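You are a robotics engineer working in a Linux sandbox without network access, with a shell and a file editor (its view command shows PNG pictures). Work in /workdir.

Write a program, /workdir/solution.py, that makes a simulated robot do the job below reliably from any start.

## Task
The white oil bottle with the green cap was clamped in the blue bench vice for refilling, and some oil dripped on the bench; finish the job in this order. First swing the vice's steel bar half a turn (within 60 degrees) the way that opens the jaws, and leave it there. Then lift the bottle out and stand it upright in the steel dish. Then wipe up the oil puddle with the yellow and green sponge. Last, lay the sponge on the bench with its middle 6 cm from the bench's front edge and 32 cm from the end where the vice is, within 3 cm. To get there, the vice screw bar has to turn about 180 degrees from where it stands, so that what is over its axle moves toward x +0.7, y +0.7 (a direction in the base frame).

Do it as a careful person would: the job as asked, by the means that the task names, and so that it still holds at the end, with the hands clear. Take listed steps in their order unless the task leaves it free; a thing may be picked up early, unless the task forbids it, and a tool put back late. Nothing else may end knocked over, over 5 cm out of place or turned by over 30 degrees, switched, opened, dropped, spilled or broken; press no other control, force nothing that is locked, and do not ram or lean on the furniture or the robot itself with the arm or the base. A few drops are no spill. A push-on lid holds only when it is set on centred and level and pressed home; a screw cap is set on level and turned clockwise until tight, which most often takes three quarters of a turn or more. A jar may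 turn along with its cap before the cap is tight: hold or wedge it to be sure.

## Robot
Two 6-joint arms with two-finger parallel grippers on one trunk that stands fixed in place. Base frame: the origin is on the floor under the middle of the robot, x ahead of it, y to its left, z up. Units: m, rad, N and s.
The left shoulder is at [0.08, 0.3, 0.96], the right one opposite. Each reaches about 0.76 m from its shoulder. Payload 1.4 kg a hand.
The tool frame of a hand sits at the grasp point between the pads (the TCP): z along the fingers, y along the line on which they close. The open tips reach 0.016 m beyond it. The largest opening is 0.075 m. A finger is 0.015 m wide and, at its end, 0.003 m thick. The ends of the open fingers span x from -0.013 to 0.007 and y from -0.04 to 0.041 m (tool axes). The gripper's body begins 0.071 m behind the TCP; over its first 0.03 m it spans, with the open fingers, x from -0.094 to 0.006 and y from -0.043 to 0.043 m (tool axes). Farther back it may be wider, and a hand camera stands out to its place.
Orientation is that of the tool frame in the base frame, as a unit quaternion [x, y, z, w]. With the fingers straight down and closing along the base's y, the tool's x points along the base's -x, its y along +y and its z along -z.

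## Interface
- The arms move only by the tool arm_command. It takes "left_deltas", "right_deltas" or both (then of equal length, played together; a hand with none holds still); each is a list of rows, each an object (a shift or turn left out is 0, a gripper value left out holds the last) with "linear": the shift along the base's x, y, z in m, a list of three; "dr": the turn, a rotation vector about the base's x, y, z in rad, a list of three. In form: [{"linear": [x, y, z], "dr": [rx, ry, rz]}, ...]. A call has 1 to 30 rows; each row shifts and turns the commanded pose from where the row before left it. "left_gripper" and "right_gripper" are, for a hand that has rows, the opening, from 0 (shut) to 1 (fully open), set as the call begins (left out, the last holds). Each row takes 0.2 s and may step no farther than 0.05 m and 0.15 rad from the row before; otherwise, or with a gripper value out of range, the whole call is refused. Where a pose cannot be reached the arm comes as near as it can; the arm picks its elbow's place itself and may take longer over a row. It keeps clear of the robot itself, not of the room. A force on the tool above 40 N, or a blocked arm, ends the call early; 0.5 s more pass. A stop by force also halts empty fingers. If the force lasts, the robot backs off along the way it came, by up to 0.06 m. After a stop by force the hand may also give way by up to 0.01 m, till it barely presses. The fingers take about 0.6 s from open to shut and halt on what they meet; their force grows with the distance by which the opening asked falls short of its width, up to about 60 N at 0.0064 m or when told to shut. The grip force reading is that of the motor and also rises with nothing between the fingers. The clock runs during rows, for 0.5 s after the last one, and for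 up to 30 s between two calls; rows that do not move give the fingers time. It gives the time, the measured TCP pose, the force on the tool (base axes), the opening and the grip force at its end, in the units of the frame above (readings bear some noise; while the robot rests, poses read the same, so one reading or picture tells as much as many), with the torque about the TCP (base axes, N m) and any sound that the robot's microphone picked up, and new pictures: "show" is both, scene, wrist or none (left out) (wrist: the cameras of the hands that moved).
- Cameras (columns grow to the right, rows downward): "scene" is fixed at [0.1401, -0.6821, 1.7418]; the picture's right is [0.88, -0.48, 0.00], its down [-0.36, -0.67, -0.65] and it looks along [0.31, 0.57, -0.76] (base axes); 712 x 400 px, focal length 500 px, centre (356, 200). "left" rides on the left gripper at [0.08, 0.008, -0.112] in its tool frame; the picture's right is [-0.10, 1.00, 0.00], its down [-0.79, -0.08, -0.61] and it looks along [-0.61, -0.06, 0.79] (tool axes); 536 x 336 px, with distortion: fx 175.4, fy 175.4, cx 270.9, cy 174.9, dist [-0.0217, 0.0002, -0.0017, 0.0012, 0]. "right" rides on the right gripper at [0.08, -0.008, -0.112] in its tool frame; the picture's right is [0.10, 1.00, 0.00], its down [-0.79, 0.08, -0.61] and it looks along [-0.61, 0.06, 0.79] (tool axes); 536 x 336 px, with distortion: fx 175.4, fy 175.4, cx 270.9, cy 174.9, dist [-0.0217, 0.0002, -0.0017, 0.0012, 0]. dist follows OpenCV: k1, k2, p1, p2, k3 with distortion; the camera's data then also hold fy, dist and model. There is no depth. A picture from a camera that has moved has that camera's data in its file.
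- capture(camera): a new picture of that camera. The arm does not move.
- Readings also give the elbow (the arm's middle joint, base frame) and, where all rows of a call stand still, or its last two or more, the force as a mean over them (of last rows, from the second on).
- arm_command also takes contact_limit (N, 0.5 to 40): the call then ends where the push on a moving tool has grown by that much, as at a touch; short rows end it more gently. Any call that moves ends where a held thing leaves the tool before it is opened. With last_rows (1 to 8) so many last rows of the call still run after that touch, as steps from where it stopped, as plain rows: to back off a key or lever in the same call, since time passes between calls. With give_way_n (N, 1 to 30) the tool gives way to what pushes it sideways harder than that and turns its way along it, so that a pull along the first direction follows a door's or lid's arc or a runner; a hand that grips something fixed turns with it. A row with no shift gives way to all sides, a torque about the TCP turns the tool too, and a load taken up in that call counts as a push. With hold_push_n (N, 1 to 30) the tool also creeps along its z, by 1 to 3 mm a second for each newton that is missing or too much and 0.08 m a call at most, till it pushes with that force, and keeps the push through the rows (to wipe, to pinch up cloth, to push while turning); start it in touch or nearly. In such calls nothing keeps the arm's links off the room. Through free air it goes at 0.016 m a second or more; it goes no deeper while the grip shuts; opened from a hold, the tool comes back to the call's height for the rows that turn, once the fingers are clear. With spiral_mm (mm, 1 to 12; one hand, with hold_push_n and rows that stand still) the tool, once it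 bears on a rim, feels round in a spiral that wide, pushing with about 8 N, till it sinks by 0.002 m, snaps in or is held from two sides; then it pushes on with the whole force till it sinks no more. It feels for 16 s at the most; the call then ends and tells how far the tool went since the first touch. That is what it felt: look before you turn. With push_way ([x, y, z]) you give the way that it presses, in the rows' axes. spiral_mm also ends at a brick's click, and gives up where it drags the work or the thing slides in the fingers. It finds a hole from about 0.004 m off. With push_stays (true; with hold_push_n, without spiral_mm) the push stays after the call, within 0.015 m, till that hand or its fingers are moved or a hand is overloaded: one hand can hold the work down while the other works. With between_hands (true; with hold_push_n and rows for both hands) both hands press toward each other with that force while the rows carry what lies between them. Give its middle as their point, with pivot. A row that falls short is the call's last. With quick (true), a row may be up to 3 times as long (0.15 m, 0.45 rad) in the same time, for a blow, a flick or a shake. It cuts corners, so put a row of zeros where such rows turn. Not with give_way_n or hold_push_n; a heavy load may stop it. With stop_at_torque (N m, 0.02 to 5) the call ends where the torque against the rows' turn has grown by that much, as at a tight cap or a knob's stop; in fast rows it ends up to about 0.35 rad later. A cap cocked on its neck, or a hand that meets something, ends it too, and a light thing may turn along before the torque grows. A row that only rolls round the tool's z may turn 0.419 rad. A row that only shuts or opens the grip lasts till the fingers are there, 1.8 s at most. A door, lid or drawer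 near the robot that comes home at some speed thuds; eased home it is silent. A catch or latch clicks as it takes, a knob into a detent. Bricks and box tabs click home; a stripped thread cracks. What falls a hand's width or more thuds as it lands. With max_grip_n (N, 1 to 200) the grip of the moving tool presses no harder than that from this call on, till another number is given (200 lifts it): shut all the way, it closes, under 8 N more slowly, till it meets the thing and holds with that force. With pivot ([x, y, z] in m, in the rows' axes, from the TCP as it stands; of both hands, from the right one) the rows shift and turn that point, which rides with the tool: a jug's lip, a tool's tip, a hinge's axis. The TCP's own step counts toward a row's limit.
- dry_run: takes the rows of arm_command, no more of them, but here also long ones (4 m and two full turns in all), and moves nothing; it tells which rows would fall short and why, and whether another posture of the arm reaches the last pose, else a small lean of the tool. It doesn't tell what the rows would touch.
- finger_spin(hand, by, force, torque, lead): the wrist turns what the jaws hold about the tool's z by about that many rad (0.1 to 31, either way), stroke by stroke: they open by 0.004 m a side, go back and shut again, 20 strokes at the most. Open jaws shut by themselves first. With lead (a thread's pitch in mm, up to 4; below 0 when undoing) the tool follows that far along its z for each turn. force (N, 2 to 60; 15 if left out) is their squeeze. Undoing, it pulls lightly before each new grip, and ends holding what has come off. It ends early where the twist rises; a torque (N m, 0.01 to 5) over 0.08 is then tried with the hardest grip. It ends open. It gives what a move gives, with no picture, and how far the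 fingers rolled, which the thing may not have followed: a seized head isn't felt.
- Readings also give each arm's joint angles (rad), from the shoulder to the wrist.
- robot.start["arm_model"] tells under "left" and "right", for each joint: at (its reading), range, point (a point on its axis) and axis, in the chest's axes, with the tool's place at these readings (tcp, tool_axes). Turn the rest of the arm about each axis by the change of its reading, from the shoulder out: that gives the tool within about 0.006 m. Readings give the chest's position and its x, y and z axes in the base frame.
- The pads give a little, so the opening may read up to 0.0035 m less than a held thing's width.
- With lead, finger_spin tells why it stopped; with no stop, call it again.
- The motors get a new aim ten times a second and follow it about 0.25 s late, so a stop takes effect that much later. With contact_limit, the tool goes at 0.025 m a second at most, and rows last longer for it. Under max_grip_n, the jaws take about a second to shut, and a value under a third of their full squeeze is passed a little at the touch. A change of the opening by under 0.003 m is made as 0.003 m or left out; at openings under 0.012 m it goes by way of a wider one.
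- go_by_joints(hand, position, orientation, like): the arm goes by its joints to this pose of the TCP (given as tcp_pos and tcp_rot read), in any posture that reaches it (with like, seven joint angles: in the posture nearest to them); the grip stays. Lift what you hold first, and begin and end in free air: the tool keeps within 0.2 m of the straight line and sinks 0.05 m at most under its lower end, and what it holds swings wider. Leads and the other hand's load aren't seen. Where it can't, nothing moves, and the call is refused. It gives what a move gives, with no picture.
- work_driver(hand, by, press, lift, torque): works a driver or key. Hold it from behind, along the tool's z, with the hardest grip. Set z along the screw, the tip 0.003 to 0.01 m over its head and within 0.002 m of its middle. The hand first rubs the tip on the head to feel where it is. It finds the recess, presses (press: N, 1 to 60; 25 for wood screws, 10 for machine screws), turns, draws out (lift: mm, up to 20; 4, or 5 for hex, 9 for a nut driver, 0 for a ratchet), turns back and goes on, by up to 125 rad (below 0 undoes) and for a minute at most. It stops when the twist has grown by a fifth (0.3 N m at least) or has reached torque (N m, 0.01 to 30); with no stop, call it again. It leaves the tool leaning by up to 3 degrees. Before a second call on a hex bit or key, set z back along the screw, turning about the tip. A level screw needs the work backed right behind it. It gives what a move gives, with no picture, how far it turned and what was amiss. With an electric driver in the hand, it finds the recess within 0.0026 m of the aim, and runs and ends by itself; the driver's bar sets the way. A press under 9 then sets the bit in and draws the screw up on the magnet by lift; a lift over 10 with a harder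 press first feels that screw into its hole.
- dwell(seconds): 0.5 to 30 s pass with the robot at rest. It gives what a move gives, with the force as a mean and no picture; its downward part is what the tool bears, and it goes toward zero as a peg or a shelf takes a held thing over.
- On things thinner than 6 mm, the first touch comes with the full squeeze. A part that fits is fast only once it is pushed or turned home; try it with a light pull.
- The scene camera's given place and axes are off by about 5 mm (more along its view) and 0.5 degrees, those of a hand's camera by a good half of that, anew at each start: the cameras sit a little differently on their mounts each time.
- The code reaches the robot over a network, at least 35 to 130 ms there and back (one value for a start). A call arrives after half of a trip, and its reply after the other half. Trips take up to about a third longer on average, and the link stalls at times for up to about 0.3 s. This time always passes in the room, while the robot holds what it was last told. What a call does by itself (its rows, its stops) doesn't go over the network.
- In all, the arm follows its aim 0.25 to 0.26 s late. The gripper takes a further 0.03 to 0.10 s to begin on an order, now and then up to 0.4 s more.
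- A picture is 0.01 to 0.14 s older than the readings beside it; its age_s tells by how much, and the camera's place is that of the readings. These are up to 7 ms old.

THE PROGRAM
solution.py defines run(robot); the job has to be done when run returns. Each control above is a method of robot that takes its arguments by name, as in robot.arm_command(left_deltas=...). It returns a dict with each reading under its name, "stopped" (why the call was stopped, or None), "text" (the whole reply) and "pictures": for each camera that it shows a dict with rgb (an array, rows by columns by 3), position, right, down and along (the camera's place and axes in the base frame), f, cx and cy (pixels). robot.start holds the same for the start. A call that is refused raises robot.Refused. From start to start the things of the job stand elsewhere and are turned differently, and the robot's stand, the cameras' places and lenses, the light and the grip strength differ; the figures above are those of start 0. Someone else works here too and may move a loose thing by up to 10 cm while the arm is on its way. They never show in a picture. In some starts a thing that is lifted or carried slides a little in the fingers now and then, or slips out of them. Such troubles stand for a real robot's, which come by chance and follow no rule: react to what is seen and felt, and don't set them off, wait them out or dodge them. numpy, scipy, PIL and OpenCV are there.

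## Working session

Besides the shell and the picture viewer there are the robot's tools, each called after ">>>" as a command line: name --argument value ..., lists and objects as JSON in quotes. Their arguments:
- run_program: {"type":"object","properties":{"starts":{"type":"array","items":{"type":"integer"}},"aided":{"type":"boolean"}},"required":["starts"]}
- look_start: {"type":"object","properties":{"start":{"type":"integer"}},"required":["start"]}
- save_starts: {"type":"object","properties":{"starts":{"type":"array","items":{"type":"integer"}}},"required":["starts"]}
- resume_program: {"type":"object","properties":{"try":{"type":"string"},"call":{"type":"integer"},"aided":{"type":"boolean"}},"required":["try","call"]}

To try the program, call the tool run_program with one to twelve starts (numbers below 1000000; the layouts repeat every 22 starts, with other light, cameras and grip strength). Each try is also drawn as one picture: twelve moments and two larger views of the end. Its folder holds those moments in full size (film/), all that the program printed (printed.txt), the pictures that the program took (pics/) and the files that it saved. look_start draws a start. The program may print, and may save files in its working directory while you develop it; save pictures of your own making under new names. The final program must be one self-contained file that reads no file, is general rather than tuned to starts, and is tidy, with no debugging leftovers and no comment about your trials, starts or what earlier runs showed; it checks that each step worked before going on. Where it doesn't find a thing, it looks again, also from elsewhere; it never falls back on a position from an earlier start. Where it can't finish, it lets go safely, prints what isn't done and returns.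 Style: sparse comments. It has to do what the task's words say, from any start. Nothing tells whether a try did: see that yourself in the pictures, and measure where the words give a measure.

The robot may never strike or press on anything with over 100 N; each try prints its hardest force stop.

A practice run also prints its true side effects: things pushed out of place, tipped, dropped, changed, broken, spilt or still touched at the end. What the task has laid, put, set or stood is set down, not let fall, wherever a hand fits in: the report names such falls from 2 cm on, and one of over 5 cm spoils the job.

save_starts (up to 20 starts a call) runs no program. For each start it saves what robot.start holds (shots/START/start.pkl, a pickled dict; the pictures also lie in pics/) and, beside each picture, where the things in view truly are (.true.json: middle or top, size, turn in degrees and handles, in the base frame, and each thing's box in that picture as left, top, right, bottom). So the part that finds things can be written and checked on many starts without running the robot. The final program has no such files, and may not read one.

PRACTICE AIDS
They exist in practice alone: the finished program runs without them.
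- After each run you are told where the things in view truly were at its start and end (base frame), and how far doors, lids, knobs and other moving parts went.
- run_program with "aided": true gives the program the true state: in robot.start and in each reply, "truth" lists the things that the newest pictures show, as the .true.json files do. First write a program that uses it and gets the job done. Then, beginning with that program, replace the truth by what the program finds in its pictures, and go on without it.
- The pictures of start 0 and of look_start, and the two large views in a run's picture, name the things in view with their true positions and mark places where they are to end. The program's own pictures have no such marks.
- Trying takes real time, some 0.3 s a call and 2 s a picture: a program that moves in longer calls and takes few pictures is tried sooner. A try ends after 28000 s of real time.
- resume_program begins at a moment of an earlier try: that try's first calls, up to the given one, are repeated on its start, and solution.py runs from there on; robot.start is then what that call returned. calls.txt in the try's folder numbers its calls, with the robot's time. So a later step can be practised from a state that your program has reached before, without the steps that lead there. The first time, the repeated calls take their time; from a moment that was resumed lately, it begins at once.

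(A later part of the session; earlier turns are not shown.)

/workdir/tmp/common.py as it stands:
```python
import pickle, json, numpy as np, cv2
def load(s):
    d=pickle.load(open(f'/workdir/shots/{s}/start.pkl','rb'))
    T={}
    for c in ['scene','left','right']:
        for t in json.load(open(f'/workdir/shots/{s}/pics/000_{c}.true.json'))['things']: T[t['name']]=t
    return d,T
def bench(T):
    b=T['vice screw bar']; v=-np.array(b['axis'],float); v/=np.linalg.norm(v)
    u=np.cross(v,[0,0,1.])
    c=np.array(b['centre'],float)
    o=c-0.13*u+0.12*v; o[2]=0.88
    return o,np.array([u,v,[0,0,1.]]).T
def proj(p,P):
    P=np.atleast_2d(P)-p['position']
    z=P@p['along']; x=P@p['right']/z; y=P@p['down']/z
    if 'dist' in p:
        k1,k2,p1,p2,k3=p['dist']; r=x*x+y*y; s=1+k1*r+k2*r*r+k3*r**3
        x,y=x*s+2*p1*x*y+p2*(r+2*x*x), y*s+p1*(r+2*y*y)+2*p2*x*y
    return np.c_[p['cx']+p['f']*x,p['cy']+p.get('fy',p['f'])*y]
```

View /workdir/tmp/v.png

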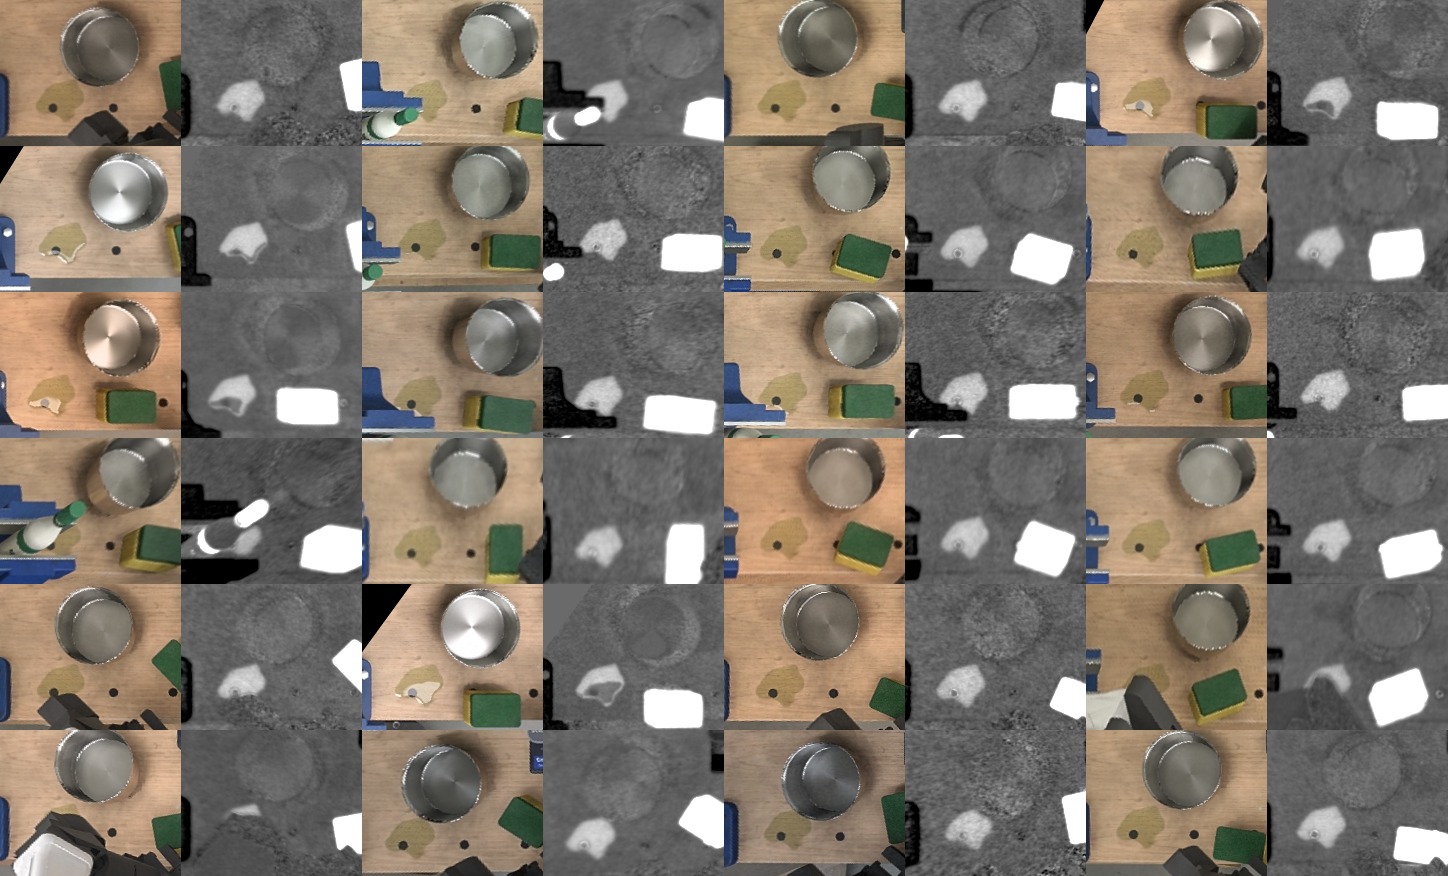

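```bash
cd /workdir; cat > dev/p1_head.py <<'E'
"""Open the vice, stand the oil bottle in the dish, wipe up the oil and lay the sponge down."""

import copy
import itertools

import cv2
import numpy as np
from scipy.spatial.transform import Rotation

UP = np.array([0.0, 0.0, 1.0])
BENCH_Z = 0.88

# The bench frame starts on the bench top under the middle of the vice's fixed jaw.
# Its x runs along the front edge away from the vice's end, its y into the bench.
HUB = np.array([0.0, -0.121, 0.046])
BAR_REACH = 0.075
JAW_TOP = 0.125
CLAMPED_CAP = np.array([0.0, -0.024, 0.181])
CAP_HEIGHT = 0.119
BOTTLE_RADIUS = 0.023
DISH_RADIUS, DISH_RIM, DISH_FLOOR = 0.074, 0.042, 0.014
SPONGE = np.array([0.09, 0.06, 0.032])
GOAL_FROM_END, GOAL_FROM_FRONT = 0.32, 0.06
OPEN = 0.075


class Failed(Exception):
    """A step could not be done."""


def turn(vector):
    return Rotation.from_rotvec(vector).as_matrix()


def turn_between(start, end):
    return Rotation.from_matrix(end @ start.T).as_rotvec()


def level(heading):
    return np.array([np.cos(heading), np.sin(heading), 0.0])


def heading_of(vector):
    return np.arctan2(vector[1], vector[0])


def wrap(angle, period=2 * np.pi):
    return (angle + period / 2) % period - period / 2


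def ramp(value, low, high):
    return np.clip((value - low) / (high - low), 0, 1).astype(np.float32)


def attitude(heading, pitch):
    """Tool axes with the fingers pointing `pitch` below `heading` and closing level."""
    z = level(heading) * np.cos(pitch) - UP * np.sin(pitch)
    y = level(heading + np.pi / 2)
    return np.column_stack([np.cross(y, z), y, z])


class Frame:
    """An upright frame: a place and a heading."""

    def __init__(self, origin, yaw=0.0):
        self.origin, self.yaw = np.array(origin, float), yaw
        self.axes = turn(UP * yaw)

    def world(self, points):
        return self.origin + np.asarray(points) @ self.axes.T

    def local(self, points):
        return (np.asarray(points) - self.origin) @ self.axes

    def shifted(self, shift):
        return Frame(self.origin + shift, self.yaw)

E
cat > dev/p2_vision.py <<'E'

# ---------------------------------------------------------------- shapes

BLUE, GREEN, YELLOW = "blue", "green", "yellow"


def prism(half_width, profile):
    return np.array([(x, y, z) for x in (-half_width, half_width) for y, z in profile])


def block(half_width, y0, y1, z0, z1):
    return prism(half_width, itertools.product((y0, y1), (z0, z1)))


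def slab(half_x, half_y, corner, z0, z1):
    outline = [(half_x - corner, half_y), (half_x, half_y - corner)]
    return np.array([(i * x, j * y, z) for x, y in outline
                     for i in (-1, 1) for j in (-1, 1) for z in (z0, z1)])


def drum(*rings):
    """A round convex body from its (radius, height) rings."""
    around = np.linspace(0, 2 * np.pi, 16, endpoint=False)
    return np.array([(r * np.cos(a), r * np.sin(a), z) for r, z in rings for a in around])


# A shape is a list of convex parts, each with its colour.
BOTTLE = [
    (drum((BOTTLE_RADIUS, -CAP_HEIGHT), (BOTTLE_RADIUS, -0.036), (0.01, -0.014)), None),
    (drum((0.012, -0.010), (0.012, 0.008)), GREEN),
]
VICE = [
    (slab(0.08, 0.06, 0.011, 0, 0.015) + (0, 0.057, 0), BLUE),
    (block(0.036, 0.011, 0.112, 0.015, 0.067), BLUE),
    (prism(0.036, [(0.01, 0.067), (0.053, 0.067), (0.031, JAW_TOP), (0.01, JAW_TOP)]), BLUE),
    (block(0.068, 0.01, 0.022, 0.1, JAW_TOP), BLUE),
    (block(0.068, 0, 0.01, 0.1, JAW_TOP), None),
    (block(0.02, -0.059, 0.011, 0.026, 0.062), None),
    (block(0.068, -0.059, -0.048, 0.1, JAW_TOP), None),
    (block(0.068, -0.072, -0.059, 0.1, JAW_TOP), BLUE),
    (prism(0.034, [(-0.059, 0.031), (-0.102, 0.031), (-0.102, 0.07), (-0.079, JAW_TOP),
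                   (-0.059, JAW_TOP)]), BLUE),
    (drum((0.012, -0.011), (0.012, 0.019))[:, [0, 2, 1]] + HUB, None),
]
SPONGE_SHAPE = [
    (slab(SPONGE[0] / 2, SPONGE[1] / 2, 0.003, 0, 0.025), YELLOW),
    (slab(SPONGE[0] / 2, SPONGE[1] / 2, 0.003, 0.025, SPONGE[2]), GREEN),
]
DISH = drum((0.066, 0), (DISH_RADIUS + 0.003, DISH_RIM))
FINGER = np.array([(0.007, 0, 0.016), (0.007, 0.003, 0.016), (-0.008, 0, 0.016),
                   (-0.008, 0.003, 0.016), (0.006, 0, -0.065), (0.006, 0.02, -0.065),
                   (-0.01, 0.042, -0.06), (-0.05, 0.04, -0.06), (-0.06, 0, -0.06)])
PALM = np.array(list(itertools.product((-0.094, 0.006), (-0.046, 0.046), (-0.064, -0.13))))


def placed(shape, frame):
    return [(frame.world(points), colour) for points, colour in shape]


def vice_parts(bench, eye):
    """The vice with the bottle in it, from back to front as seen from `eye`."""
    side = bench.local(eye)[1]
    parts = VICE[1:] + [(points + CLAMPED_CAP, None) for points, _ in BOTTLE]
    parts.sort(key=lambda part: -abs(part[0][:, 1].mean() - side))
    return placed(VICE[:1] + parts, bench)


# ---------------------------------------------------------------- seeing

class View:
    """A picture with its camera, its white-balanced colours and what of it is in the clear."""

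    def __init__(self, picture, pivot=None):
        self.position = np.array(picture["position"], float)
        self.axes = np.array([picture[key] for key in ("right", "down", "along")], float)
        self.focal = np.array([picture["f"], picture.get("fy", picture["f"])])
        self.centre = np.array([picture["cx"], picture["cy"]])
        self.dist = np.array(picture.get("dist", np.zeros(5)), float)
        self.pivot = pivot
        log = np.log(cv2.GaussianBlur(picture["rgb"].astype(np.float32), (0, 0), 0.6) + 8)
        red, blue = log[..., 0] - log[..., 1], log[..., 2] - log[..., 1]
        warmth = cv2.blur(red - blue, (5, 5))
        grey = np.abs(warmth - np.percentile(warmth[warmth > -0.35], 22)) < 0.04
        self.red, self.blue = red - np.median(red[grey]), blue - np.median(blue[grey])
        self.light = log.mean(axis=2)
        self.clear = np.ones_like(self.light)
        self.size = np.array(self.light.shape[::-1])
        self.colours = {
            BLUE: ramp(self.blue - self.red, 0.14, 0.42) * ramp(self.blue, 0.02, 0.12),
            GREEN: ramp(-self.red, 0.06, 0.24) * ramp(-self.blue, 0.0, 0.1),
            YELLOW: ramp(-self.red - self.blue, 0.25, 0.5) * ramp(self.red, -0.14, -0.04),
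        }

    def project(self, points):
        local = (np.asarray(points) - self.position) @ self.axes.T
        depth = np.maximum(local[..., 2], 0.01)
        x, y = local[..., 0] / depth, local[..., 1] / depth
        k1, k2, p1, p2, k3 = self.dist
        rr = np.minimum(x * x + y * y, 6.0)
        gain = 1 + rr * (k1 + rr * (k2 + rr * k3))
        bent = np.stack([x * gain + 2 * p1 * x * y + p2 * (rr + 2 * x * x),
                         y * gain + 2 * p2 * x * y + p1 * (rr + 2 * y * y)], axis=-1)
        return np.clip(bent * self.focal + self.centre, -3000, 3000)

    def on_plane(self, pixel, z):
        """Where the pixel's ray meets the height z, or None."""
        flat = np.array([[(np.asarray(pixel) - self.centre) / self.focal]])
        ray = np.append(cv2.undistortPoints(flat, np.eye(3), self.dist)[0, 0], 1) @ self.axes
        length = (z - self.position[2]) / ray[2]
        return self.position + length * ray if length > 0 else None

    def sample(self, image, points):
        pixels = self.project(points).astype(np.float32)
        rows = pixels.reshape(-1, pixels.shape[-2], 2)
        return cv2.remap(image, rows, None, cv2.INTER_LINEAR).reshape(pixels.shape[:-1])

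    def scale_at(self, point):
        """Pixels to a metre."""
        return self.focal[0] / max((point - self.position) @ self.axes[2], 0.05)

    def without(self, bodies, margin=3):
        """This view with the outlines of these convex bodies blanked out."""
        view = copy.copy(self)
        view.clear = self.clear.copy()
        for points in bodies:
            if ((points - self.position) @ self.axes[2]).max() > 0.02:
                hull = cv2.convexHull(np.round(self.project(points)).astype(np.int32))
                cv2.fillConvexPoly(view.clear, hull, 0)
                cv2.polylines(view.clear, [hull], True, 0, 2 * margin)
        return view

    def blobs(self, colour, least_area):
        """The middle pixels of the patches of this colour, largest first."""
        mask = (self.colours[colour] * self.clear > 0.5).astype(np.uint8)
        count, _, stats, middles = cv2.connectedComponentsWithStats(mask)
        order = sorted(range(1, count), key=lambda i: -stats[i, cv2.CC_STAT_AREA])
        return [middles[i] for i in order if stats[i, cv2.CC_STAT_AREA] >= least_area]


class Fit:
    """The small shift, and turn about a pivot, that lay a shape over its colours in a view."""

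    def __init__(self, view, parts, pivot, shift_spread, turn_spread, capture=0.012):
        self.view, self.parts, self.pivot = view, parts, pivot
        self.names = sorted({colour for _, colour in parts if colour})
        self.spread = np.r_[shift_spread, turn_spread].astype(float)
        self.motion, self.overlap, self.seen = np.zeros(6), 0.0, 0.0
        middle = np.vstack([points for points, _ in parts]).mean(axis=0)
        self.scale = view.scale_at(middle)
        blur = max(capture * self.scale / 2, 1.0)
        while self._set_window(3 * blur + 3):
            self._descend(blur)
            if blur <= 1.0:
                self._grade()
                break
            blur = max(blur / 2, 1.0)
        self.shift, self.turn = self.motion[:3], self.motion[3:]

    def apparent(self, points, motion=None):
        motion = self.motion if motion is None else motion
        return self.pivot + (points + motion[:3] - self.pivot) @ turn(motion[3:]).T

    def _set_window(self, margin):
        coloured = np.vstack([points for points, colour in self.parts if colour])
        pixels = self.view.project(self.apparent(coloured))
        self.low = np.maximum(pixels.min(axis=0) - margin, 0).astype(int)
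        self.high = np.minimum(pixels.max(axis=0) + margin, self.view.size).astype(int)
        window = np.s_[self.low[1]:self.high[1], self.low[0]:self.high[0]]
        self.clear = self.view.clear[window]
        self.target = np.array([self.view.colours[name][window] for name in self.names])
        return (self.high - self.low).min() > 4

    def _draw(self, motion, fine=3):
        width, height = self.high - self.low
        canvas = np.zeros((len(self.names), height * fine, width * fine), np.uint8)
        for points, colour in self.parts:
            pixels = (self.view.project(self.apparent(points, motion)) - self.low + 0.5) * fine - 0.5
            hull = cv2.convexHull(np.round(pixels * 16).astype(np.int32))
            for layer, name in zip(canvas, self.names):
                cv2.fillConvexPoly(layer, hull, 255 * (name == colour), shift=4)
        return np.array([cv2.resize(layer, (width, height), interpolation=cv2.INTER_AREA)
                         for layer in canvas]) / np.float32(255)

    def _residual(self, motion, blur):
        stride = int(blur)
        error = (self._draw(motion) - self.target) * self.clear
        return np.concatenate([cv2.GaussianBlur(layer, (0, 0), blur)[::stride, ::stride].ravel()
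                               for layer in error])

    def _descend(self, blur, noise=0.6):
        free = np.flatnonzero(self.spread)
        steps = np.repeat([1.0, 10.0], 3) * max(0.8, blur / 3) / self.scale
        prior = np.diag((noise / self.spread[free]) ** 2)
        for _ in range(6):
            residual = self._residual(self.motion, blur)
            slopes = np.array([(self._residual(self.motion + steps * (np.arange(6) == i), blur)
                                - residual) / steps[i] for i in free])
            weighted = slopes / (1 + (residual / 0.6) ** 2)
            change = -np.linalg.solve(weighted @ slopes.T + prior,
                                      weighted @ residual + prior @ self.motion[free])
            self.motion[free] += change
            if np.abs(change / steps[free]).max() < 0.1:
                break

    def _grade(self):
        drawn = self._draw(self.motion)
        near = cv2.dilate(drawn.max(axis=0), np.ones((7, 7), np.uint8)) * self.clear
        union = (np.maximum(drawn, self.target) * near).sum()
        self.overlap = (np.minimum(drawn, self.target) * near).sum() / max(union, 20)
        self.seen = (drawn * self.clear).sum() / max(drawn.sum(), 1)


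def fit_upright(view, parts, frame):
    """Slide and swivel a standing shape into place; gives its frame and the overlap."""
    fit = Fit(view, parts, frame.origin, (0.03, 0.03, 0), (0, 0, 0.3))
    return Frame(fit.apparent(frame.origin), frame.yaw + fit.turn[2]), fit.overlap


def within_reach(point):
    return point is not None and -0.1 < point[0] < 1.0 and abs(point[1]) < 1.0


def find_vice(view):
    """The bench frame, from the blue vice with the bottle in it."""
    blue = np.array([(x, y, z) for x in (-0.025, 0.025) for y, z in
                     ((0.1, 0.067), (0.065, 0.067), (0.025, 0.12), (-0.07, 0.12), (-0.088, 0.085))]
                    + [(x, y, z) for x in (-0.058, 0.058) for y, z in
                       ((0.05, 0.015), (0.016, JAW_TOP), (-0.066, JAW_TOP))])
    probes = np.vstack([blue, CLAMPED_CAP, CLAMPED_CAP - 0.03 * UP])
    blur = {name: cv2.GaussianBlur(view.colours[name], (0, 0), 1.5) for name in (BLUE, GREEN)}
    grid = np.array([(x, y, 0) for x, y in itertools.product(np.arange(-0.13, 0.131, 0.01), repeat=2)])
    best, best_overlap = None, 0.6
    for pixel in view.blobs(BLUE, 60)[:8]:
        spot = view.on_plane(pixel, BENCH_Z + 0.07)
        if not within_reach(spot):
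            continue
        origins, guesses = grid + (spot[0], spot[1], BENCH_Z), []
        for yaw in np.radians(np.arange(-180, 180, 10)):
            points = origins[:, None] + probes @ turn(UP * yaw).T
            hits, green = view.sample(blur[BLUE], points), view.sample(blur[GREEN], points)
            score = hits[:, :-2].mean(axis=1) - 0.3 * hits[:, -2:].mean(axis=1) + 0.3 * green[:, -2]
            guesses.append((score.max(), Frame(origins[score.argmax()], yaw)))
        for score, guess in sorted(guesses, key=lambda item: -item[0])[:3]:
            if score > 0.45:
                frame, overlap = fit_upright(view, vice_parts(guess, view.position), guess)
                if overlap > best_overlap and within_reach(frame.origin):
                    best, best_overlap = frame, overlap
    return best


def bench_grid(bench, z, step, x=(-0.1, 0.9), y=(-0.06, 0.42)):
    across, deep = np.meshgrid(np.arange(*x, step), np.arange(*y, step))
    return bench.world(np.dstack([across, deep, np.full_like(across, z)]))


def find_dish(view, bench, step=0.003):
    """The place under the dish's middle: a colourless disc with warm wood all round."""
    grid = bench_grid(bench, DISH_RIM, step)
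    known = view.sample(view.clear, grid) * ramp(view.sample(view.light, grid), 3.0, 3.5)
    warmth = view.sample(view.red - view.blue, grid)
    steel = (ramp(-warmth, -0.26, -0.16) * ramp(warmth, -0.25, -0.1)
             * ramp(view.sample(view.red + view.blue, grid), -0.25, -0.15))
    wood = ramp(warmth, 0.16, 0.26)
    reach = int(0.095 / step)
    radius = np.hypot(*np.mgrid[-reach:reach + 1, -reach:reach + 1]) * step

    def share(image, inner, outer):
        ring = ((radius >= inner) & (radius < outer)).astype(np.float32)
        total = cv2.filter2D(known, -1, ring, borderType=cv2.BORDER_CONSTANT)
        hits = cv2.filter2D(image * known, -1, ring, borderType=cv2.BORDER_CONSTANT)
        return hits / np.maximum(total, 0.45 * ring.sum())

    score = (share(steel, 0, DISH_RADIUS) * share(steel, 0.058, DISH_RADIUS)
             * share(wood, DISH_RADIUS + 0.002, 0.092))
    if score.max() < 0.35:
        return None
    return grid[np.unravel_index(score.argmax(), score.shape)] - DISH_RIM * UP


def find_sponge(view, bench):
    """The frame of the sponge's underside, x along its length."""
    best, best_overlap = None, 0.6
    for pixel in view.blobs(GREEN, 60)[:5]:
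        spot = view.on_plane(pixel, bench.origin[2] + SPONGE[2])
        if not within_reach(spot) or bench.local(spot)[1] < -0.04:
            continue
        for yaw in np.radians([0, 45, 90, 135]):
            guess = Frame(spot - SPONGE[2] * UP, yaw)
            frame, overlap = fit_upright(view, placed(SPONGE_SHAPE, guess), guess)
            if overlap > best_overlap:
                best, best_overlap = frame, overlap
    return best


def find_oil(view, bench, step=0.003):
    """The bench's points that are yellower than its wood, and those that show it bare."""
    grid = bench_grid(bench, 0, step, x=(-0.1, 0.6), y=(0.006, 0.36))
    strong = sum(view.colours.values())
    clear = view.clear * (cv2.dilate(strong, np.ones((7, 7), np.uint8)) < 0.6)
    known = view.sample(clear.astype(np.float32), grid) > 0.9
    red, blue, light = (view.sample(image, grid) for image in (view.red, view.blue, view.light))
    warm = known & (red - blue > 0.2)
    if warm.sum() < 200:
        return grid[warm & False], grid[warm & False]
    warm &= light > np.median(light[warm]) - 0.6
    tint = (np.median((red + blue)[warm]) - red - blue) * warm
    oil = (cv2.GaussianBlur(tint, (0, 0), 1.0) > 0.075) & warm
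    count, labels, stats, _ = cv2.connectedComponentsWithStats(oil.astype(np.uint8))
    patches = [i for i in range(1, count) if stats[i, cv2.CC_STAT_AREA] * step ** 2 > 8e-5]
    return grid[np.isin(labels, patches)], grid[warm & ~oil]
E
cat > tmp/t_scene.py <<'E'
import sys,time; sys.path.insert(0,'tmp')
from common import load,bench as tb
exec(open('dev/p1_head.py').read()+open('dev/p2_vision.py').read())
import glob
for s in sorted(int(x.split('/')[1]) for x in glob.glob('shots/*')):
    if len(sys.argv)>1 and s<int(sys.argv[1]): continue
    d,T=load(s); o,B=tb(T); true=Frame(o+0.13*B[:,0],heading_of(B[:,0]))
    t=time.process_time(); v=View(d['pictures']['scene']); f=find_vice(v)
    if f is None: print(s,'NO VICE'); continue
    t1=time.process_time()-t
    ov=fit_upright(v,vice_parts(f,v.position),f)[1]
    e=f.origin-true.origin
    di=find_dish(v,f); sp=find_sponge(v,f)
    oil,bare=find_oil(v.without([p for p,c in vice_parts(f,v.position)]+([DISH+di] if di is not None else [])),f)
    co=np.array(T['sponge']['corners']); ee=max([co[1]-co[0],co[2]-co[1]],key=lambda x:np.linalg.norm(x[:2]))
    L=f.local(oil)
    print(s,'vice',(1000*e[:2]).round(),round(np.degrees(wrap(f.yaw-true.yaw)),1),round(float(ov),2),'dish',None if di is None else (1000*(di-T['steel parts dish']['centre']-e)[:2]).round(),
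      'sponge',None if sp is None else ((1000*(sp.origin-T['sponge']['centre']-e)[:2]).round().tolist(),round(np.degrees(wrap(sp.yaw-heading_of(ee),np.pi)))),'oil',len(oil),(L.min(0)[:2].round(3),L.max(0)[:2].round(3)) if len(L) else None,round(t1,1),round(time.process_time()-t,1))
E
python3 tmp/t_scene.py | sed 's/array//g'
```

```text
0 vice [-0. -2.] -0.1 0.89 dish [ 0. -5.] sponge ([-2.0, -4.0], 1) oil 502 (([0.143, 0.033]), ([0.233, 0.105])) 0.3 0.4
1 vice [-2. -9.] 0.1 0.85 dish [-3.  4.] sponge ([-3.0, 5.0], 1) oil 289 (([0.161, 0.024]), ([0.227, 0.102])) 0.4 0.5
2 vice [1. 0.] 0.7 0.88 dish [ 3. -2.] sponge ([2.0, -3.0], 1) oil 512 (([0.14 , 0.027]), ([0.233, 0.105])) 0.3 0.4
3 vice [-2. -6.] 0.2 0.83 dish [ 3. -2.] sponge ([-0.0, -4.0], 0) oil 424 (([0.14 , 0.033]), ([0.23 , 0.111])) 0.7 0.8
4 vice [ -4. -13.] 1.1 0.85 dish [3. 3.] sponge ([1.0, -1.0], 1) oil 443 (([0.14 , 0.039]), ([0.23 , 0.105])) 0.6 0.8
5 vice [  6. -17.] 1.0 0.84 dish [2. 2.] sponge ([1.0, 2.0], 2) oil 493 (([0.14 , 0.027]), ([0.227, 0.102])) 0.4 0.6
6 vice [ 1. -7.] 1.0 0.75 dish [-1.  5.] sponge ([-1.0, 3.0], 0) oil 503 (([0.14 , 0.024]), ([0.23 , 0.099])) 0.6 0.7
7 vice [7. 1.] -0.5 0.73 dish [-4.  6.] sponge ([-2.0, 7.0], -2) oil 492 (([0.137, 0.027]), ([0.224, 0.105])) 0.5 0.6
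8 vice [ 4. 11.] 0.1 0.87 dish [3. 3.] sponge ([2.0, 0.0], 0) oil 394 (([0.14 , 0.033]), ([0.227, 0.108])) 0.5 0.6
9 vice [-6.  3.] -1.7 0.88 dish [5. 5.] sponge ([3.0, 4.0], 1) oil 478 (([0.131, 0.039]), ([0.221, 0.111])) 0.5 0.8
10 vice [-2. -4.] -1.4 0.88 dish [-1.  2.] sponge ([-2.0, 1.0], 0) oil 499 (([0.137, 0.036]), ([0.227, 0.111])) 0.4 0.7
11 vice [ 1. -6.] 0.1 0.84 dish [ 0. -1.] sponge ([-1.0, -0.0], 0) oil 515 (([0.137, 0.033]), ([0.227, 0.108])) 0.4 0.6
12 vice [ 4. -3.] -0.3 0.83 dish [-3.  2.] sponge ([-3.0, 1.0], 1) oil 177 (([0.179, 0.036]), ([0.227, 0.087])) 0.6 0.8
13 vice [-8. 10.] 0.2 0.73 dish [1. 2.] sponge ([4.0, 1.0], -3) oil 489 (([0.14, 0.03]), ([0.227, 0.105])) 0.5 0.6
14 vice [-1. -4.] 1.0 0.72 dish [ 2. -1.] sponge ([-0.0, -3.0], 0) oil 512 (([0.143, 0.027]), ([0.233, 0.105])) 0.6 0.7
15 vice [-2. -3.] 1.0 0.74 dish [-3.  1.] sponge ([-3.0, -1.0], 1) oil 514 (([0.143, 0.024]), ([0.233, 0.102])) 0.6 0.7
16 vice [-2. -8.] -0.3 0.85 dish [-3.  3.] sponge ([-1.0, 4.0], 1) oil 431 (([0.14 , 0.042]), ([0.227, 0.105])) 0.3 0.4
17 vice [-1.  2.] -0.6 0.8 dish [ 1. -4.] sponge ([-1.0, -1.0], 0) oil 299 (([0.137, 0.051]), ([0.23 , 0.111])) 0.6 0.7
18 vice [4. 4.] -0.9 0.88 dish [-5. -4.] sponge ([-5.0, -2.0], 2) oil 511 (([0.14 , 0.033]), ([0.23 , 0.111])) 0.3 0.4
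19 vice [  435. -1447.] -163.9 0.63 dish [-363. 1033.] sponge ([-436.0, 1442.0], 0) oil 57 (([0.545, 0.345]), ([0.587, 0.357])) 1.0 1.1
20 vice [ 12. -15.] -1.4 0.84 dish [-5.  4.] sponge ([-5.0, 6.0], -2) oil 75 (([0.173, 0.09 ]), ([0.218, 0.105])) 0.3 0.5
21 vice [ 5. 29.] 1.3 0.85 dish [ -0. -10.] sponge ([-3.0, -12.0], -1) oil 483 (([0.143, 0.03 ]), ([0.236, 0.102])) 0.6 0.7
22 vice [ -5. -14.] 0.6 0.87 dish [-0.  3.] sponge ([2.0, 5.0], 0) oil 412 (([0.14 , 0.027]), ([0.227, 0.096])) 0.4 0.5
23 vice [14. -2.] -0.5 0.86 dish [-4. -1.] sponge ([-5.0, -1.0], 2) oil 515 (([0.14, 0.03]), ([0.23 , 0.108])) 0.3 0.4
24 vice [ 9. -4.] 1.3 0.87 dish [-0.  0.] sponge ([-2.0, 1.0], 0) oil 487 (([0.14 , 0.027]), ([0.23 , 0.099])) 0.3 0.4
25 vice [14. 12.] 0.3 0.87 dish [-5. -2.] sponge ([-3.0, -2.0], 1) oil 498 (([0.143, 0.03 ]), ([0.233, 0.102])) 0.3 0.4
26 vice [-2. -2.] -1.2 0.83 dish [-4. -0.] sponge ([-7.0, -1.0], 0) oil 515 (([0.14, 0.03]), ([0.23 , 0.108])) 0.3 0.5
27 vice [ 4. -4.] 0.8 0.85 dish [-1.  4.] sponge ([-0.0, 3.0], 2) oil 58 (([0.185, 0.024]), ([0.218, 0.051])) 0.6 0.9
28 vice [3. 4.] 1.0 0.79 dish [ 4. -3.] sponge ([1.0, -4.0], 1) oil 506 (([0.143, 0.03 ]), ([0.23 , 0.105])) 0.5 0.6
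29 vice [-2.  1.] 1.1 0.78 dish [-1.  2.] sponge ([-3.0, 0.0], 1) oil 515 (([0.14 , 0.024]), ([0.23 , 0.102])) 0.5 0.6
30 vice [5. 0.] -0.5 0.72 dish [-0. -1.] sponge ([-2.0, -0.0], -1) oil 502 (([0.14 , 0.033]), ([0.23 , 0.108])) 0.7 0.8
31 vice [-1. -3.] -0.1 0.88 dish [ 2. -1.] sponge ([1.0, -1.0], 1) oil 486 (([0.137, 0.033]), ([0.227, 0.108])) 0.6 0.8
32 vice [0. 7.] 1.1 0.81 dish [-1.  1.] sponge ([-4.0, 0.0], 0) oil 509 (([0.14 , 0.024]), ([0.23 , 0.099])) 0.5 0.6
33 vice [ 6. -0.] 1.7 0.73 dish [-3.  1.] sponge ([-5.0, 0.0], 1) oil 516 (([0.143, 0.021]), ([0.233, 0.099])) 0.6 0.8
34 vice [15. -6.] 1.1 0.84 dish [5. 4.] sponge ([7.0, 1.0], 0) oil 379 (([0.137, 0.027]), ([0.227, 0.105])) 0.6 0.7
35 vice [-11. -10.] 0.8 0.87 dish [-4. -3.] sponge ([-8.0, -2.0], -2) oil 244 (([0.158, 0.06 ]), ([0.233, 0.102])) 0.6 0.8
36 vice [2. 7.] 0.7 0.72 dish [1. 3.] sponge ([3.0, 0.0], -1) oil 461 (([0.14, 0.03]), ([0.227, 0.102])) 0.5 0.6
37 vice [9. 4.] 1.1 0.83 dish [4. 3.] sponge ([3.0, 1.0], 1) oil 496 (([0.137, 0.03 ]), ([0.227, 0.105])) 0.5 0.6
38 vice [-0.  7.] -0.8 0.89 dish [-3. -2.] sponge ([-3.0, -2.0], 1) oil 498 (([0.14 , 0.033]), ([0.23 , 0.108])) 0.3 0.4
39 vice [-7. -1.] -0.6 0.87 dish [-1. -1.] sponge ([-2.0, -1.0], -1) oil 480 (([0.14 , 0.033]), ([0.23 , 0.111])) 0.5 0.6
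```

```bash
cd /workdir; python3 - <<'E'
s=open('dev/p2_vision.py').read()
s=s.replace('''BOTTLE = [
    (drum((BOTTLE_RADIUS, -CAP_HEIGHT), (BOTTLE_RADIUS, -0.036), (0.01, -0.014)), None),
    (drum((0.012, -0.010), (0.012, 0.008)), GREEN),
]''','''BOTTLE = [
    (drum((BOTTLE_RADIUS, -CAP_HEIGHT), (BOTTLE_RADIUS, -0.055)), None),
    (drum((BOTTLE_RADIUS, -0.055), (BOTTLE_RADIUS, -0.044)), GREEN),
    (drum((BOTTLE_RADIUS, -0.044), (BOTTLE_RADIUS, -0.036), (0.01, -0.012)), None),
    (drum((0.012, -0.009), (0.012, 0.008)), GREEN),
]''')
s=s.replace('''def vice_parts(bench, eye):''','''def bottle_parts(cap, eye):
    """The standing bottle from back to front as seen from `eye`."""
    parts = placed(BOTTLE, Frame(cap))
    return sorted(parts, key=lambda part: -abs(part[0][:, 2].mean() - eye[2]))


def vice_parts(bench, eye):''')
s=s.replace('''                if overlap > best_overlap and within_reach(frame.origin):
                    best, best_overlap = frame, overlap
    return best
''','''                cap = frame.world([CLAMPED_CAP])
                capped = view.sample(np.maximum(blur[GREEN], 1 - view.clear), cap)[0] > 0.25
                if overlap > best_overlap and (capped or overlap > 0.8):
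                    best, best_overlap = frame, overlap
    return best


def find_front_edge(view, bench):
    """The bench frame set square to the front edge, and that edge's y in it."""
    ys = np.arange(-0.03, 0.0301, 0.001)
    best, best_step = None, 0.015
    for swing in np.radians(np.arange(-3, 3.01, 0.25)):
        frame = Frame(bench.origin, bench.yaw + swing)
        grid = bench_grid(frame, 0, 0.001, x=(0.1, 0.7), y=(ys[0], ys[-1] + 1e-4))[:, ::5]
        known = view.sample(view.clear, grid).min(axis=0) > 0.9
        if known.sum() < 20:
            continue
        step = sum(np.abs(np.median(np.gradient(view.sample(image, grid)[:, known], axis=0), axis=1))
                   for image in (view.light, view.red - view.blue)) * np.exp(-(ys / 0.014) ** 2)
        if step.max() > best_step:
            best, best_step = (frame, ys[step.argmax()]), step.max()
    return best


def find_bench_end(view, bench, fit):
    """The x at which the wood of the bench's front face ends beside the vice."""
    xs = np.arange(0, -0.5, -0.002)
    points = fit.apparent(bench.world([[(x, 0, z) for x in xs] for z in (-0.012, -0.02, -0.028)]))
    wood = np.median(view.sample(view.red - view.blue, points), axis=0) > 0.17
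    known = view.sample(view.clear, points).min(axis=0) > 0.9
    for i in range(12, len(xs) - 8):
        if known[i - 8:i + 8].all() and wood[i - 8:i].all() and not wood[i:i + 8].any():
            return xs[i] + 0.001
    return None


def find_bar(view, bench, fit):
    """The bar's angle from the bench's x towards up, modulo half a turn."""
    angles = np.radians(np.arange(0, 180, 1.5))
    radii = np.linspace(0.022, BAR_REACH - 0.005, 12)
    along = np.column_stack([np.cos(angles), 0 * angles, np.sin(angles)])[:, None, None]
    across = np.column_stack([-np.sin(angles), 0 * angles, np.cos(angles)])[:, None, None]
    offsets = np.arange(-0.009, 0.0091, 0.001)
    strip = HUB + along * np.r_[radii, -radii][:, None, None] + across * offsets[:, None]

    def read(image, shift=0.0):
        points = bench.world(strip + shift).reshape(-1, 3)
        return view.sample(image, fit.apparent(points).reshape(strip.shape))

    def slope(direction):
        return sum(np.abs(read(image, 0.001 * direction) - read(image, -0.001 * direction))
                   for image in (view.light, view.red - view.blue))

    edge = ramp(slope(across) - slope(along), 0.03, 0.25)
    steel = ramp(read(view.blue - view.red), 0.35, 0.15)
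    known = read(view.clear).min(axis=2) > 0.9
    evidence = np.array([np.sqrt(edge[..., k - 5:k - 1].max(axis=2) * edge[..., k + 2:k + 6].max(axis=2))
                         * steel[..., k] for k in range(5, len(offsets) - 5)])
    score = ((evidence * known).sum(axis=2) / np.maximum(known.sum(axis=1), 14)).max(axis=0)
    score = (score + np.roll(score, 1) + np.roll(score, -1)) / 3
    find_bar.score = score  #DEV
    return angles[score.argmax()] if score.max() > 0.35 else None
''')
s=s.replace("return point is not None and -0.1 < point[0] < 1.0 and abs(point[1]) < 1.0","return point is not None and point[0] > 0 and np.hypot(point[0], abs(point[1]) - 0.3) < 0.95")
open('dev/p2_vision.py','w').write(s)
E
cat > dev/p3_arm.py <<'E'


# ---------------------------------------------------------------- moving

SHOULDER_OUT, UPPER_ARM, FOREARM, FOREARM_KINK = 0.02, 0.264, 0.2522, 0.24
WRIST, TOOL_LENGTH, TOOL_OFFSET = 0.0739, 0.1664, 0.044
CAMERA = np.array([0.08, 0.0, -0.112])
BALL = np.array([p / np.linalg.norm(p) for p in itertools.product((-1, 0, 1), repeat=3) if any(p)])


def leaning(heading, tilt):
    return level(heading) * np.sin(tilt) + UP * np.cos(tilt)


class Arm:
    """One arm. Its joints give, so what matters is steered by the measured pose."""

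    def __init__(self, robot, name):
        self.robot, self.name = robot, name
        model = robot.start["arm_model"][name]
        chest = np.array(robot.start["chest position"])
        self.base = chest + (*model["point"][0][:2], model["point"][1][2])
        self.limits = np.array(model["range"])[[1, 3, 4, 6], 1]
        self.skew = np.eye(3)
        self.load = []
        self._read(robot.start)
        self.aim = self.position, self.axes

    def _read(self, reply):
        self.position = np.array(reply[self.name + "_tcp_pos"])
        self.axes = Rotation.from_quat(reply[self.name + "_tcp_rot"]).as_matrix()
        self.gap = reply[self.name + "_finger_gap"]
        self.reply = reply  #DEV

    def heading_to(self, point):
        return heading_of(point - self.base)

    def joints(self, position, axes):
        """Joint angles for a pose, and whether it can be reached with something to spare."""
        wrist = position - TOOL_LENGTH * axes[:, 2] - TOOL_OFFSET * axes[:, 0] - self.base
        swing = heading_of(wrist)
        side = level(swing + np.pi / 2)
        yaw = np.arcsin(np.clip(axes[:, 2] @ side, -1, 1))
        tilt = np.arctan2(axes[:, 2] @ level(swing), axes[2, 2]) % (2 * np.pi)
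        unrolled = side * np.cos(yaw) - leaning(swing, tilt) * np.sin(yaw)
        roll = np.arctan2(np.cross(unrolled, axes[:, 1]) @ axes[:, 2], unrolled @ axes[:, 1])
        out = np.hypot(wrist[0], wrist[1]) - SHOULDER_OUT - WRIST * np.sin(tilt)
        rise = wrist[2] - WRIST * np.cos(tilt)
        span = np.hypot(out, rise)
        bend = np.arccos(np.clip((span ** 2 - UPPER_ARM ** 2 - FOREARM ** 2)
                                 / (2 * UPPER_ARM * FOREARM), -1, 1))
        shoulder = np.arctan2(out, rise) - np.arctan2(FOREARM * np.sin(bend),
                                                      UPPER_ARM + FOREARM * np.cos(bend))
        pitch = tilt - shoulder - bend - FOREARM_KINK
        spare = self.limits - np.abs([shoulder, bend + FOREARM_KINK, pitch, roll])
        fine = (spare.min() > 0.08 and abs(yaw) < 1.35 and abs(swing) < 2.3
                and span < UPPER_ARM + FOREARM - 0.007)
        return np.array([swing, shoulder, bend, pitch, yaw, roll]), fine

    def reaches(self, positions, axes):
        return all(self.joints(position, axes)[1] for position in positions)

    def chain(self, joints):
        """The points from shoulder to wrist, the TCP and the tool's axes at these angles."""
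        swing, shoulder, bend, pitch, yaw, roll = joints
        tilt = shoulder + bend + FOREARM_KINK + pitch
        points = self.base + np.cumsum([SHOULDER_OUT * level(swing),
                                        UPPER_ARM * leaning(swing, shoulder),
                                        FOREARM * leaning(swing, shoulder + bend),
                                        WRIST * leaning(swing, tilt)], axis=0)
        side, ahead = level(swing + np.pi / 2), leaning(swing, tilt)
        z = ahead * np.cos(yaw) + side * np.sin(yaw)
        y = side * np.cos(yaw) - ahead * np.sin(yaw)
        y = y * np.cos(roll) + np.cross(z, y) * np.sin(roll)
        axes = np.column_stack([np.cross(y, z), y, z])
        return points, points[-1] + TOOL_LENGTH * z + TOOL_OFFSET * axes[:, 0], axes

    def balls(self):
        """Centres (tool frame) and radii of balls that cover the hand and its load."""
        half = self.gap / 2
        balls = [((x, side * (half + y), z), radius) for side in (-1, 1) for x, y, z, radius in
                 ((-0.002, 0, 0.006, 0.011), (-0.01, 0.006, -0.025, 0.018), (-0.02, 0.016, -0.055, 0.026))]
        balls += [((-0.044, 0, -0.09), 0.058), ((-0.044, 0, -0.166), 0.045),
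                  (CAMERA, 0.018), ((0.03, 0, -0.125), 0.014)] + self.load
        return np.array([centre for centre, _ in balls], float), np.array([r for _, r in balls])

    def gripper_outline(self, position, axes):
        fingers = [(FINGER + (0, self.gap / 2, 0)) * (1, side, 1) for side in (-1, 1)]
        return [position + points @ axes.T for points in fingers + [PALM]]

    def outline(self, pose=None):
        """Convex bodies that cover the whole arm, for telling what it hides."""
        position, axes = pose or (self.position, self.axes)
        points = self.chain(self.joints(position, axes)[0])[0]
        palm, camera = position + axes @ (-0.044, 0, -0.09), position + axes @ CAMERA
        links = [(points[0], points[1], 0.055), (points[1], points[2], 0.06),
                 (points[2], points[3], 0.05), (points[3], palm, 0.045), (camera, palm, 0.018),
                 (points[3], points[3] - 0.075 * axes[:, 0], 0.04)]
        return ([np.vstack([a + r * BALL, b + r * BALL]) for a, b, r in links]
                + [position + axes @ centre + r * BALL for centre, r in self.load]
                + self.gripper_outline(position, axes))

    def follow(self, poses, pace=0.03, **options):
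        """Lead the commanded pose through these poses; False if the robot stopped on the way."""
        rows = []
        for position, axes in poses:
            shift, swing = position - self.aim[0], turn_between(self.aim[1], axes)
            count = int(max(np.linalg.norm(shift) / pace, np.linalg.norm(swing) / 0.13)) + 1
            rows += [{"linear": (shift / count).tolist(), "dr": (swing / count).tolist()}] * count
            self.aim = position, axes
        for first in range(0, len(rows), 30):
            reply = self.robot.arm_command(**{self.name + "_deltas": rows[first:first + 30]}, **options)
            self._read(reply)
            if reply["stopped"]:
                note('STOPPED', reply['stopped'])  #DEV
                self.aim = self.position, self.axes
                return False
        trace(self)  #DEV
        return True

    def move(self, position, axes=None, pace=0.02):
        return self.follow([(position, self.aim[1] if axes is None else axes)], pace)

    def nudge(self, shift, axes=None, pace=0.012):
        """Shift the command, and turn it by what the tool lacks of `axes`."""
        swing = np.eye(3) if axes is None else axes @ self.axes.T
        return self.follow([(self.aim[0] + shift, swing @ self.aim[1])], pace)

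    def lead(self):
        """How far the command is ahead of the tool; it grows with what the tool pushes on."""
        return self.aim[0] - self.position

    def settle(self, position, axes, tolerance=0.002, pace=0.012):
        """Bring the measured pose to this one; False if something is in the way."""
        for _ in range(7):
            if not self.nudge(position - self.position, axes, pace):
                return False
            if np.linalg.norm(position - self.position) < tolerance:
                return True
            if np.linalg.norm(self.lead()) > 0.03:
                break
        return np.linalg.norm(position - self.position) < 2 * tolerance + 0.002

    def relax(self):
        self.follow([(self.position, self.axes)], pace=0.012)

    def grip(self, opening, force=None):
        options = {self.name + "_gripper": opening}
        if force:
            options["max_grip_n"] = force
        self.follow([self.aim] * 3, **options)

    def touch_down(self, height, axes, depth=0.02):
        """Lower to `height` and on until the tool stops following; gives where it came to rest."""
        spot, stalls = self.position.copy(), 0
        self.settle(np.r_[spot[:2], height + 0.012], axes, 0.004, pace=0.008)
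        while self.position[2] > height - depth and stalls < 2:
            before = self.position[2]
            self.nudge(np.r_[spot[:2] - self.position[:2], -0.005], axes, pace=0.003)
            stalled = before - self.position[2] < 0.0022 and self.lead()[2] < -0.008
            stalls = stalls + 1 if stalled else 0
        return self.position[2]

    def look(self):
        picture = self.robot.capture(camera=self.name)["pictures"][self.name]
        keep(self.name, picture, self)  #DEV
        view = View(picture, pivot=self.position)
        return view.without(self.gripper_outline(self.position, self.axes))


class Room:
    """What the hands must keep clear of: upright blocks with rounded outlines, in the bench frame."""

    FIXED = [((-0.16, 0, -0.3), (2.0, 0.8, 0), 0), ((-0.08, 0, 0), (0.08, 0.116, 0.07), 0),
             ((-0.07, -0.08, 0.095), (0.07, 0.035, JAW_TOP), 0),
             ((-0.036, -0.135, 0.025), (0.036, 0.055, JAW_TOP), 0),
             ((-0.08, -0.127, -0.035), (0.08, -0.115, 0.127), 0)]
    CLUTTER = [((-0.16, 0, -0.3), (2.0, 0.8, 0.06), 0)]

    def __init__(self, bench, things):
        self.bench, self.blocks = bench, list(self.FIXED)
        for place, radius, top in things:
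            x, y, _ = bench.local(place)
            self.blocks.append(((x, y, 0), (x, y, top), radius))

    def clearance(self, arm, poses, blocks=None):
        centres, radii = arm.balls()
        points = self.bench.local([position + centres @ axes.T for position, axes in poses])
        gaps = []
        for low, high, radius in blocks or self.blocks:
            outside = np.maximum(np.array(low) - points, points - np.array(high))
            flat = outside[..., :2]
            sideways = np.linalg.norm(np.maximum(flat, 0), axis=-1) + np.minimum(flat.max(axis=-1), 0)
            gaps.append((np.maximum(sideways - radius, outside[..., 2]) - radii).min(axis=1))
        return np.min(gaps, axis=0)

    def route(self, arm, position, axes):
        """Poses that lead there: a straight way out, a swing of the joints, a straight way in."""
        def detours(end, end_axes):
            inward = -level(arm.heading_to(end))
            shifts = [0 * UP] + [UP * h for h in (0.05, 0.1, 0.16)]
            shifts += [way * 0.06 + UP * h for way in (inward, -self.bench.axes[:, 1]) for h in (0.03, 0.1)]
            return [end + s for s in shifts if not s.any() or arm.reaches([end + s], end_axes)]

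        def line(start, end, line_axes):
            count = int(np.linalg.norm(end - start) / 0.025) + 1
            return [(point, line_axes) for point in np.linspace(start, end, count + 1)[1:]]

        best, best_cost = None, np.inf
        for out, into in itertools.product(detours(arm.position, arm.axes), detours(position, axes)):
            first, last = arm.joints(out, arm.axes)[0], arm.joints(into, axes)[0]
            count = int(max(np.abs(last - first).max() / 0.09, np.linalg.norm(into - out) / 0.028)) + 1
            poses = (line(arm.position, out, arm.axes)
                     + [arm.chain(q)[1:] for q in np.linspace(first, last, count + 1)[1:]]
                     + line(into, position, axes))
            steps = np.linalg.norm(np.diff([arm.position] + [p for p, _ in poses], axis=0), axis=1)
            near = np.maximum(0.04 - self.clearance(arm, poses), 0) / 0.04
            low = np.maximum(0.03 - self.clearance(arm, poses, self.CLUTTER), 0) / 0.06
            cost = (steps + 0.005) @ (1 + 60 * near ** 2 + 4 * low)
            if cost < best_cost:
                best, best_cost = poses, cost
        note('route', arm.name, len(best), 'clear', self.clearance(arm, best).min().round(3))  #DEV
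        return best
E
cat > dev/p4_job.py <<'E'


# ---------------------------------------------------------------- the job

class Job:
    """Places are kept as the scene camera sees them; `offset` takes them to where a hand finds them."""

    def __init__(self, robot):
        self.robot = robot
        self.arms = [Arm(robot, name) for name in ("left", "right")]
        self.bench = self.end = self.dish = self.cap = self.sponge = None
        self.front = 0.0
        self.offset = np.zeros(3)

    # ------------------------------------------------------------ getting about

    def hand_bench(self):
        return self.bench.shifted(self.offset)

    def room(self):
        things = []
        if self.dish is not None:
            things.append((self.dish + self.offset, DISH_RADIUS, DISH_RIM))
        if self.cap is not None:
            things.append((self.cap + self.offset, BOTTLE_RADIUS, self.cap[2] - BENCH_Z + 0.01))
        if self.sponge is not None:
            things.append((self.sponge.origin + self.offset, 0.045, SPONGE[2]))
        return Room(self.hand_bench(), things)

    def travel(self, arm, position, axes, pace=0.04):
        for _ in range(2):
            if arm.follow(self.room().route(arm, position, axes), pace):
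                return
        raise Failed("the %s arm was stopped on its way" % arm.name)

    def rest_poses(self, arm):
        outward = np.sign(arm.base[1])
        headings = outward * np.radians([15, 40, 65, 90, -10])
        return [(arm.base + 0.27 * level(h) + 0.14 * UP, attitude(h, np.radians(50))) for h in headings]

    def rest(self, arm, sights=()):
        """Draw the arm back to where it hides the least of these points from the scene camera."""
        def hidden(pose):
            view = self.first_view.without(arm.outline(pose), margin=8)
            return 1 - view.sample(view.clear, sights).mean() if len(sights) else 0

        poses = self.rest_poses(arm)
        best = int(np.argmin([hidden(pose) + 0.004 * i for i, pose in enumerate(poses)]))
        if np.linalg.norm(poses[best][0] - arm.position) > 0.03:
            self.travel(arm, *poses[best])

    def work_area(self):
        return bench_grid(self.bench, 0.03, 0.04, x=(-0.08, 0.55), y=(-0.04, 0.3)).reshape(-1, 3)

    def unmask(self, view):
        return view.without([body for arm in self.arms for body in arm.outline()])

    def scene(self):
        picture = self.robot.capture(camera="scene")["pictures"]["scene"]
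        keep('scene', picture, self)  #DEV
        return self.unmask(View(picture))

    # ------------------------------------------------------------ finding the work

    def survey(self):
        self.first_view = View(self.robot.start["pictures"]["scene"])
        self.bench = find_vice(self.unmask(self.first_view))
        for arm in self.arms:
            arm.grip(0, force=10)
        if self.bench is None:
            self.search_vice()
        self.cap = self.bench.world(CLAMPED_CAP)
        for arm in self.arms:
            self.rest(arm, self.work_area())
        view = self.scene()
        self.bench = find_vice(view) or self.bench
        self.bench, self.front = find_front_edge(view, self.bench) or (self.bench, self.front)
        self.cap = self.bench.world(CLAMPED_CAP)
        self.dish, self.sponge = find_dish(view, self.bench), find_sponge(view, self.bench)
        note('survey', self.bench.origin, np.degrees(self.bench.yaw), 'front', self.front, 'dish', self.dish, 'sponge', self.sponge and self.sponge.origin)  #DEV

    def search_vice(self):
        for arm in self.arms:
            inward = -0.04 * level(arm.heading_to(arm.position))
            arm.follow([(arm.position + inward + UP * h, arm.axes) for h in (0, 0.12)])
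        for poses in zip(*map(self.rest_poses, self.arms)):
            for arm, pose in zip(self.arms, poses):
                arm.follow([pose])
            for view in [self.scene()] + [arm.look() for arm in self.arms]:
                self.bench = find_vice(view)
                if self.bench is not None:
                    return
        raise Failed("the vice was not found")

    # ------------------------------------------------------------ the vice's bar

    def peg_point(self, angle, back=-0.005):
        """Where the shut fingers stand to push the bar, or `back` from there."""
        return self.hand_bench().world(HUB + (0.056 * np.cos(angle), -back, 0.056 * np.sin(angle)))

    def plan_bar(self):
        inward = self.bench.yaw + np.pi / 2
        points = [self.peg_point(a, back) for a in np.radians(np.arange(10, 261, 25))
                  for back in (-0.012, 0.05)]
        leans = sorted(itertools.product(range(-40, 41, 10), range(15, 56, 5)),
                       key=lambda lean: abs(lean[0]) + abs(lean[1] - 28))
        for swing, pitch in leans:
            axes = attitude(inward + np.radians(swing), np.radians(pitch))
            for arm in self.arms:
                if arm.reaches(points, axes):
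                    note('bar plan', arm.name, swing, pitch)  #DEV
                    return arm, axes
        raise Failed("the vice's bar is out of reach")

    def bar_lookouts(self, arm):
        hub, inward = self.hand_bench().world(HUB), self.bench.yaw + np.pi / 2
        for swing in (0, -15, 15, -30, 30):
            heading = inward + np.radians(swing)
            for back, pitch in itertools.product((0.075, 0.05), (35, 45, 25)):
                axes = attitude(heading, np.radians(pitch))
                position = hub - back * level(heading) + (0.12 - 0.001 * pitch) * UP
                if arm.reaches([position], axes):
                    yield position, axes
                    break

    def see_bar(self, arm):
        """Place the vice from the hand's camera and give the bar's angle."""
        for pose in self.bar_lookouts(arm):
            self.travel(arm, *pose)
            view, bench = arm.look(), self.hand_bench()
            fit = Fit(view, vice_parts(bench, view.position), arm.position, [0.02] * 3, [0.05] * 3, 0.035)
            note('vice fit', fit.shift * 1000, np.degrees(arm.axes.T @ fit.turn), fit.overlap, fit.seen)  #DEV
            if fit.overlap < 0.6 or np.linalg.norm(fit.shift) > 0.06:
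                continue
            angle = find_bar(view, bench, fit)
            if self.end is None:
                self.end = find_bench_end(view, bench, fit)
            self.offset = self.offset + fit.shift
            note('bar angle', angle and np.degrees(angle), find_bar.score.max(), 'end', self.end, 'hub', self.hand_bench().world(HUB), 'TRUE', truth('vice screw bar', 'centre'), truth('vice screw bar', 'now'))  #DEV
            if angle is not None:
                return angle
        raise Failed("the vice's bar was not found")

    def push_bar(self, arm, axes, start, stop):
        """Push the end of the bar that is at angle `start` round to `stop`; gives how far it seemed to get."""
        ahead, stride = np.radians(13), np.radians(13)
        entry = start - np.radians(38)
        self.travel(arm, self.peg_point(entry, back=0.05), axes)
        if arm.settle(self.peg_point(entry), axes, 0.004):
            angle = entry
            for _ in range(30):
                if angle > stop - ahead - np.radians(3) or np.linalg.norm(arm.lead()) > 0.075:
                    break
                target = self.peg_point(min(angle + stride, stop - ahead + np.radians(3)))
                if not arm.nudge(target - arm.position, axes, pace=0.007):
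                    break
                x, _, z = self.hand_bench().local(arm.position) - HUB
                angle += wrap(np.arctan2(z, x) - angle)
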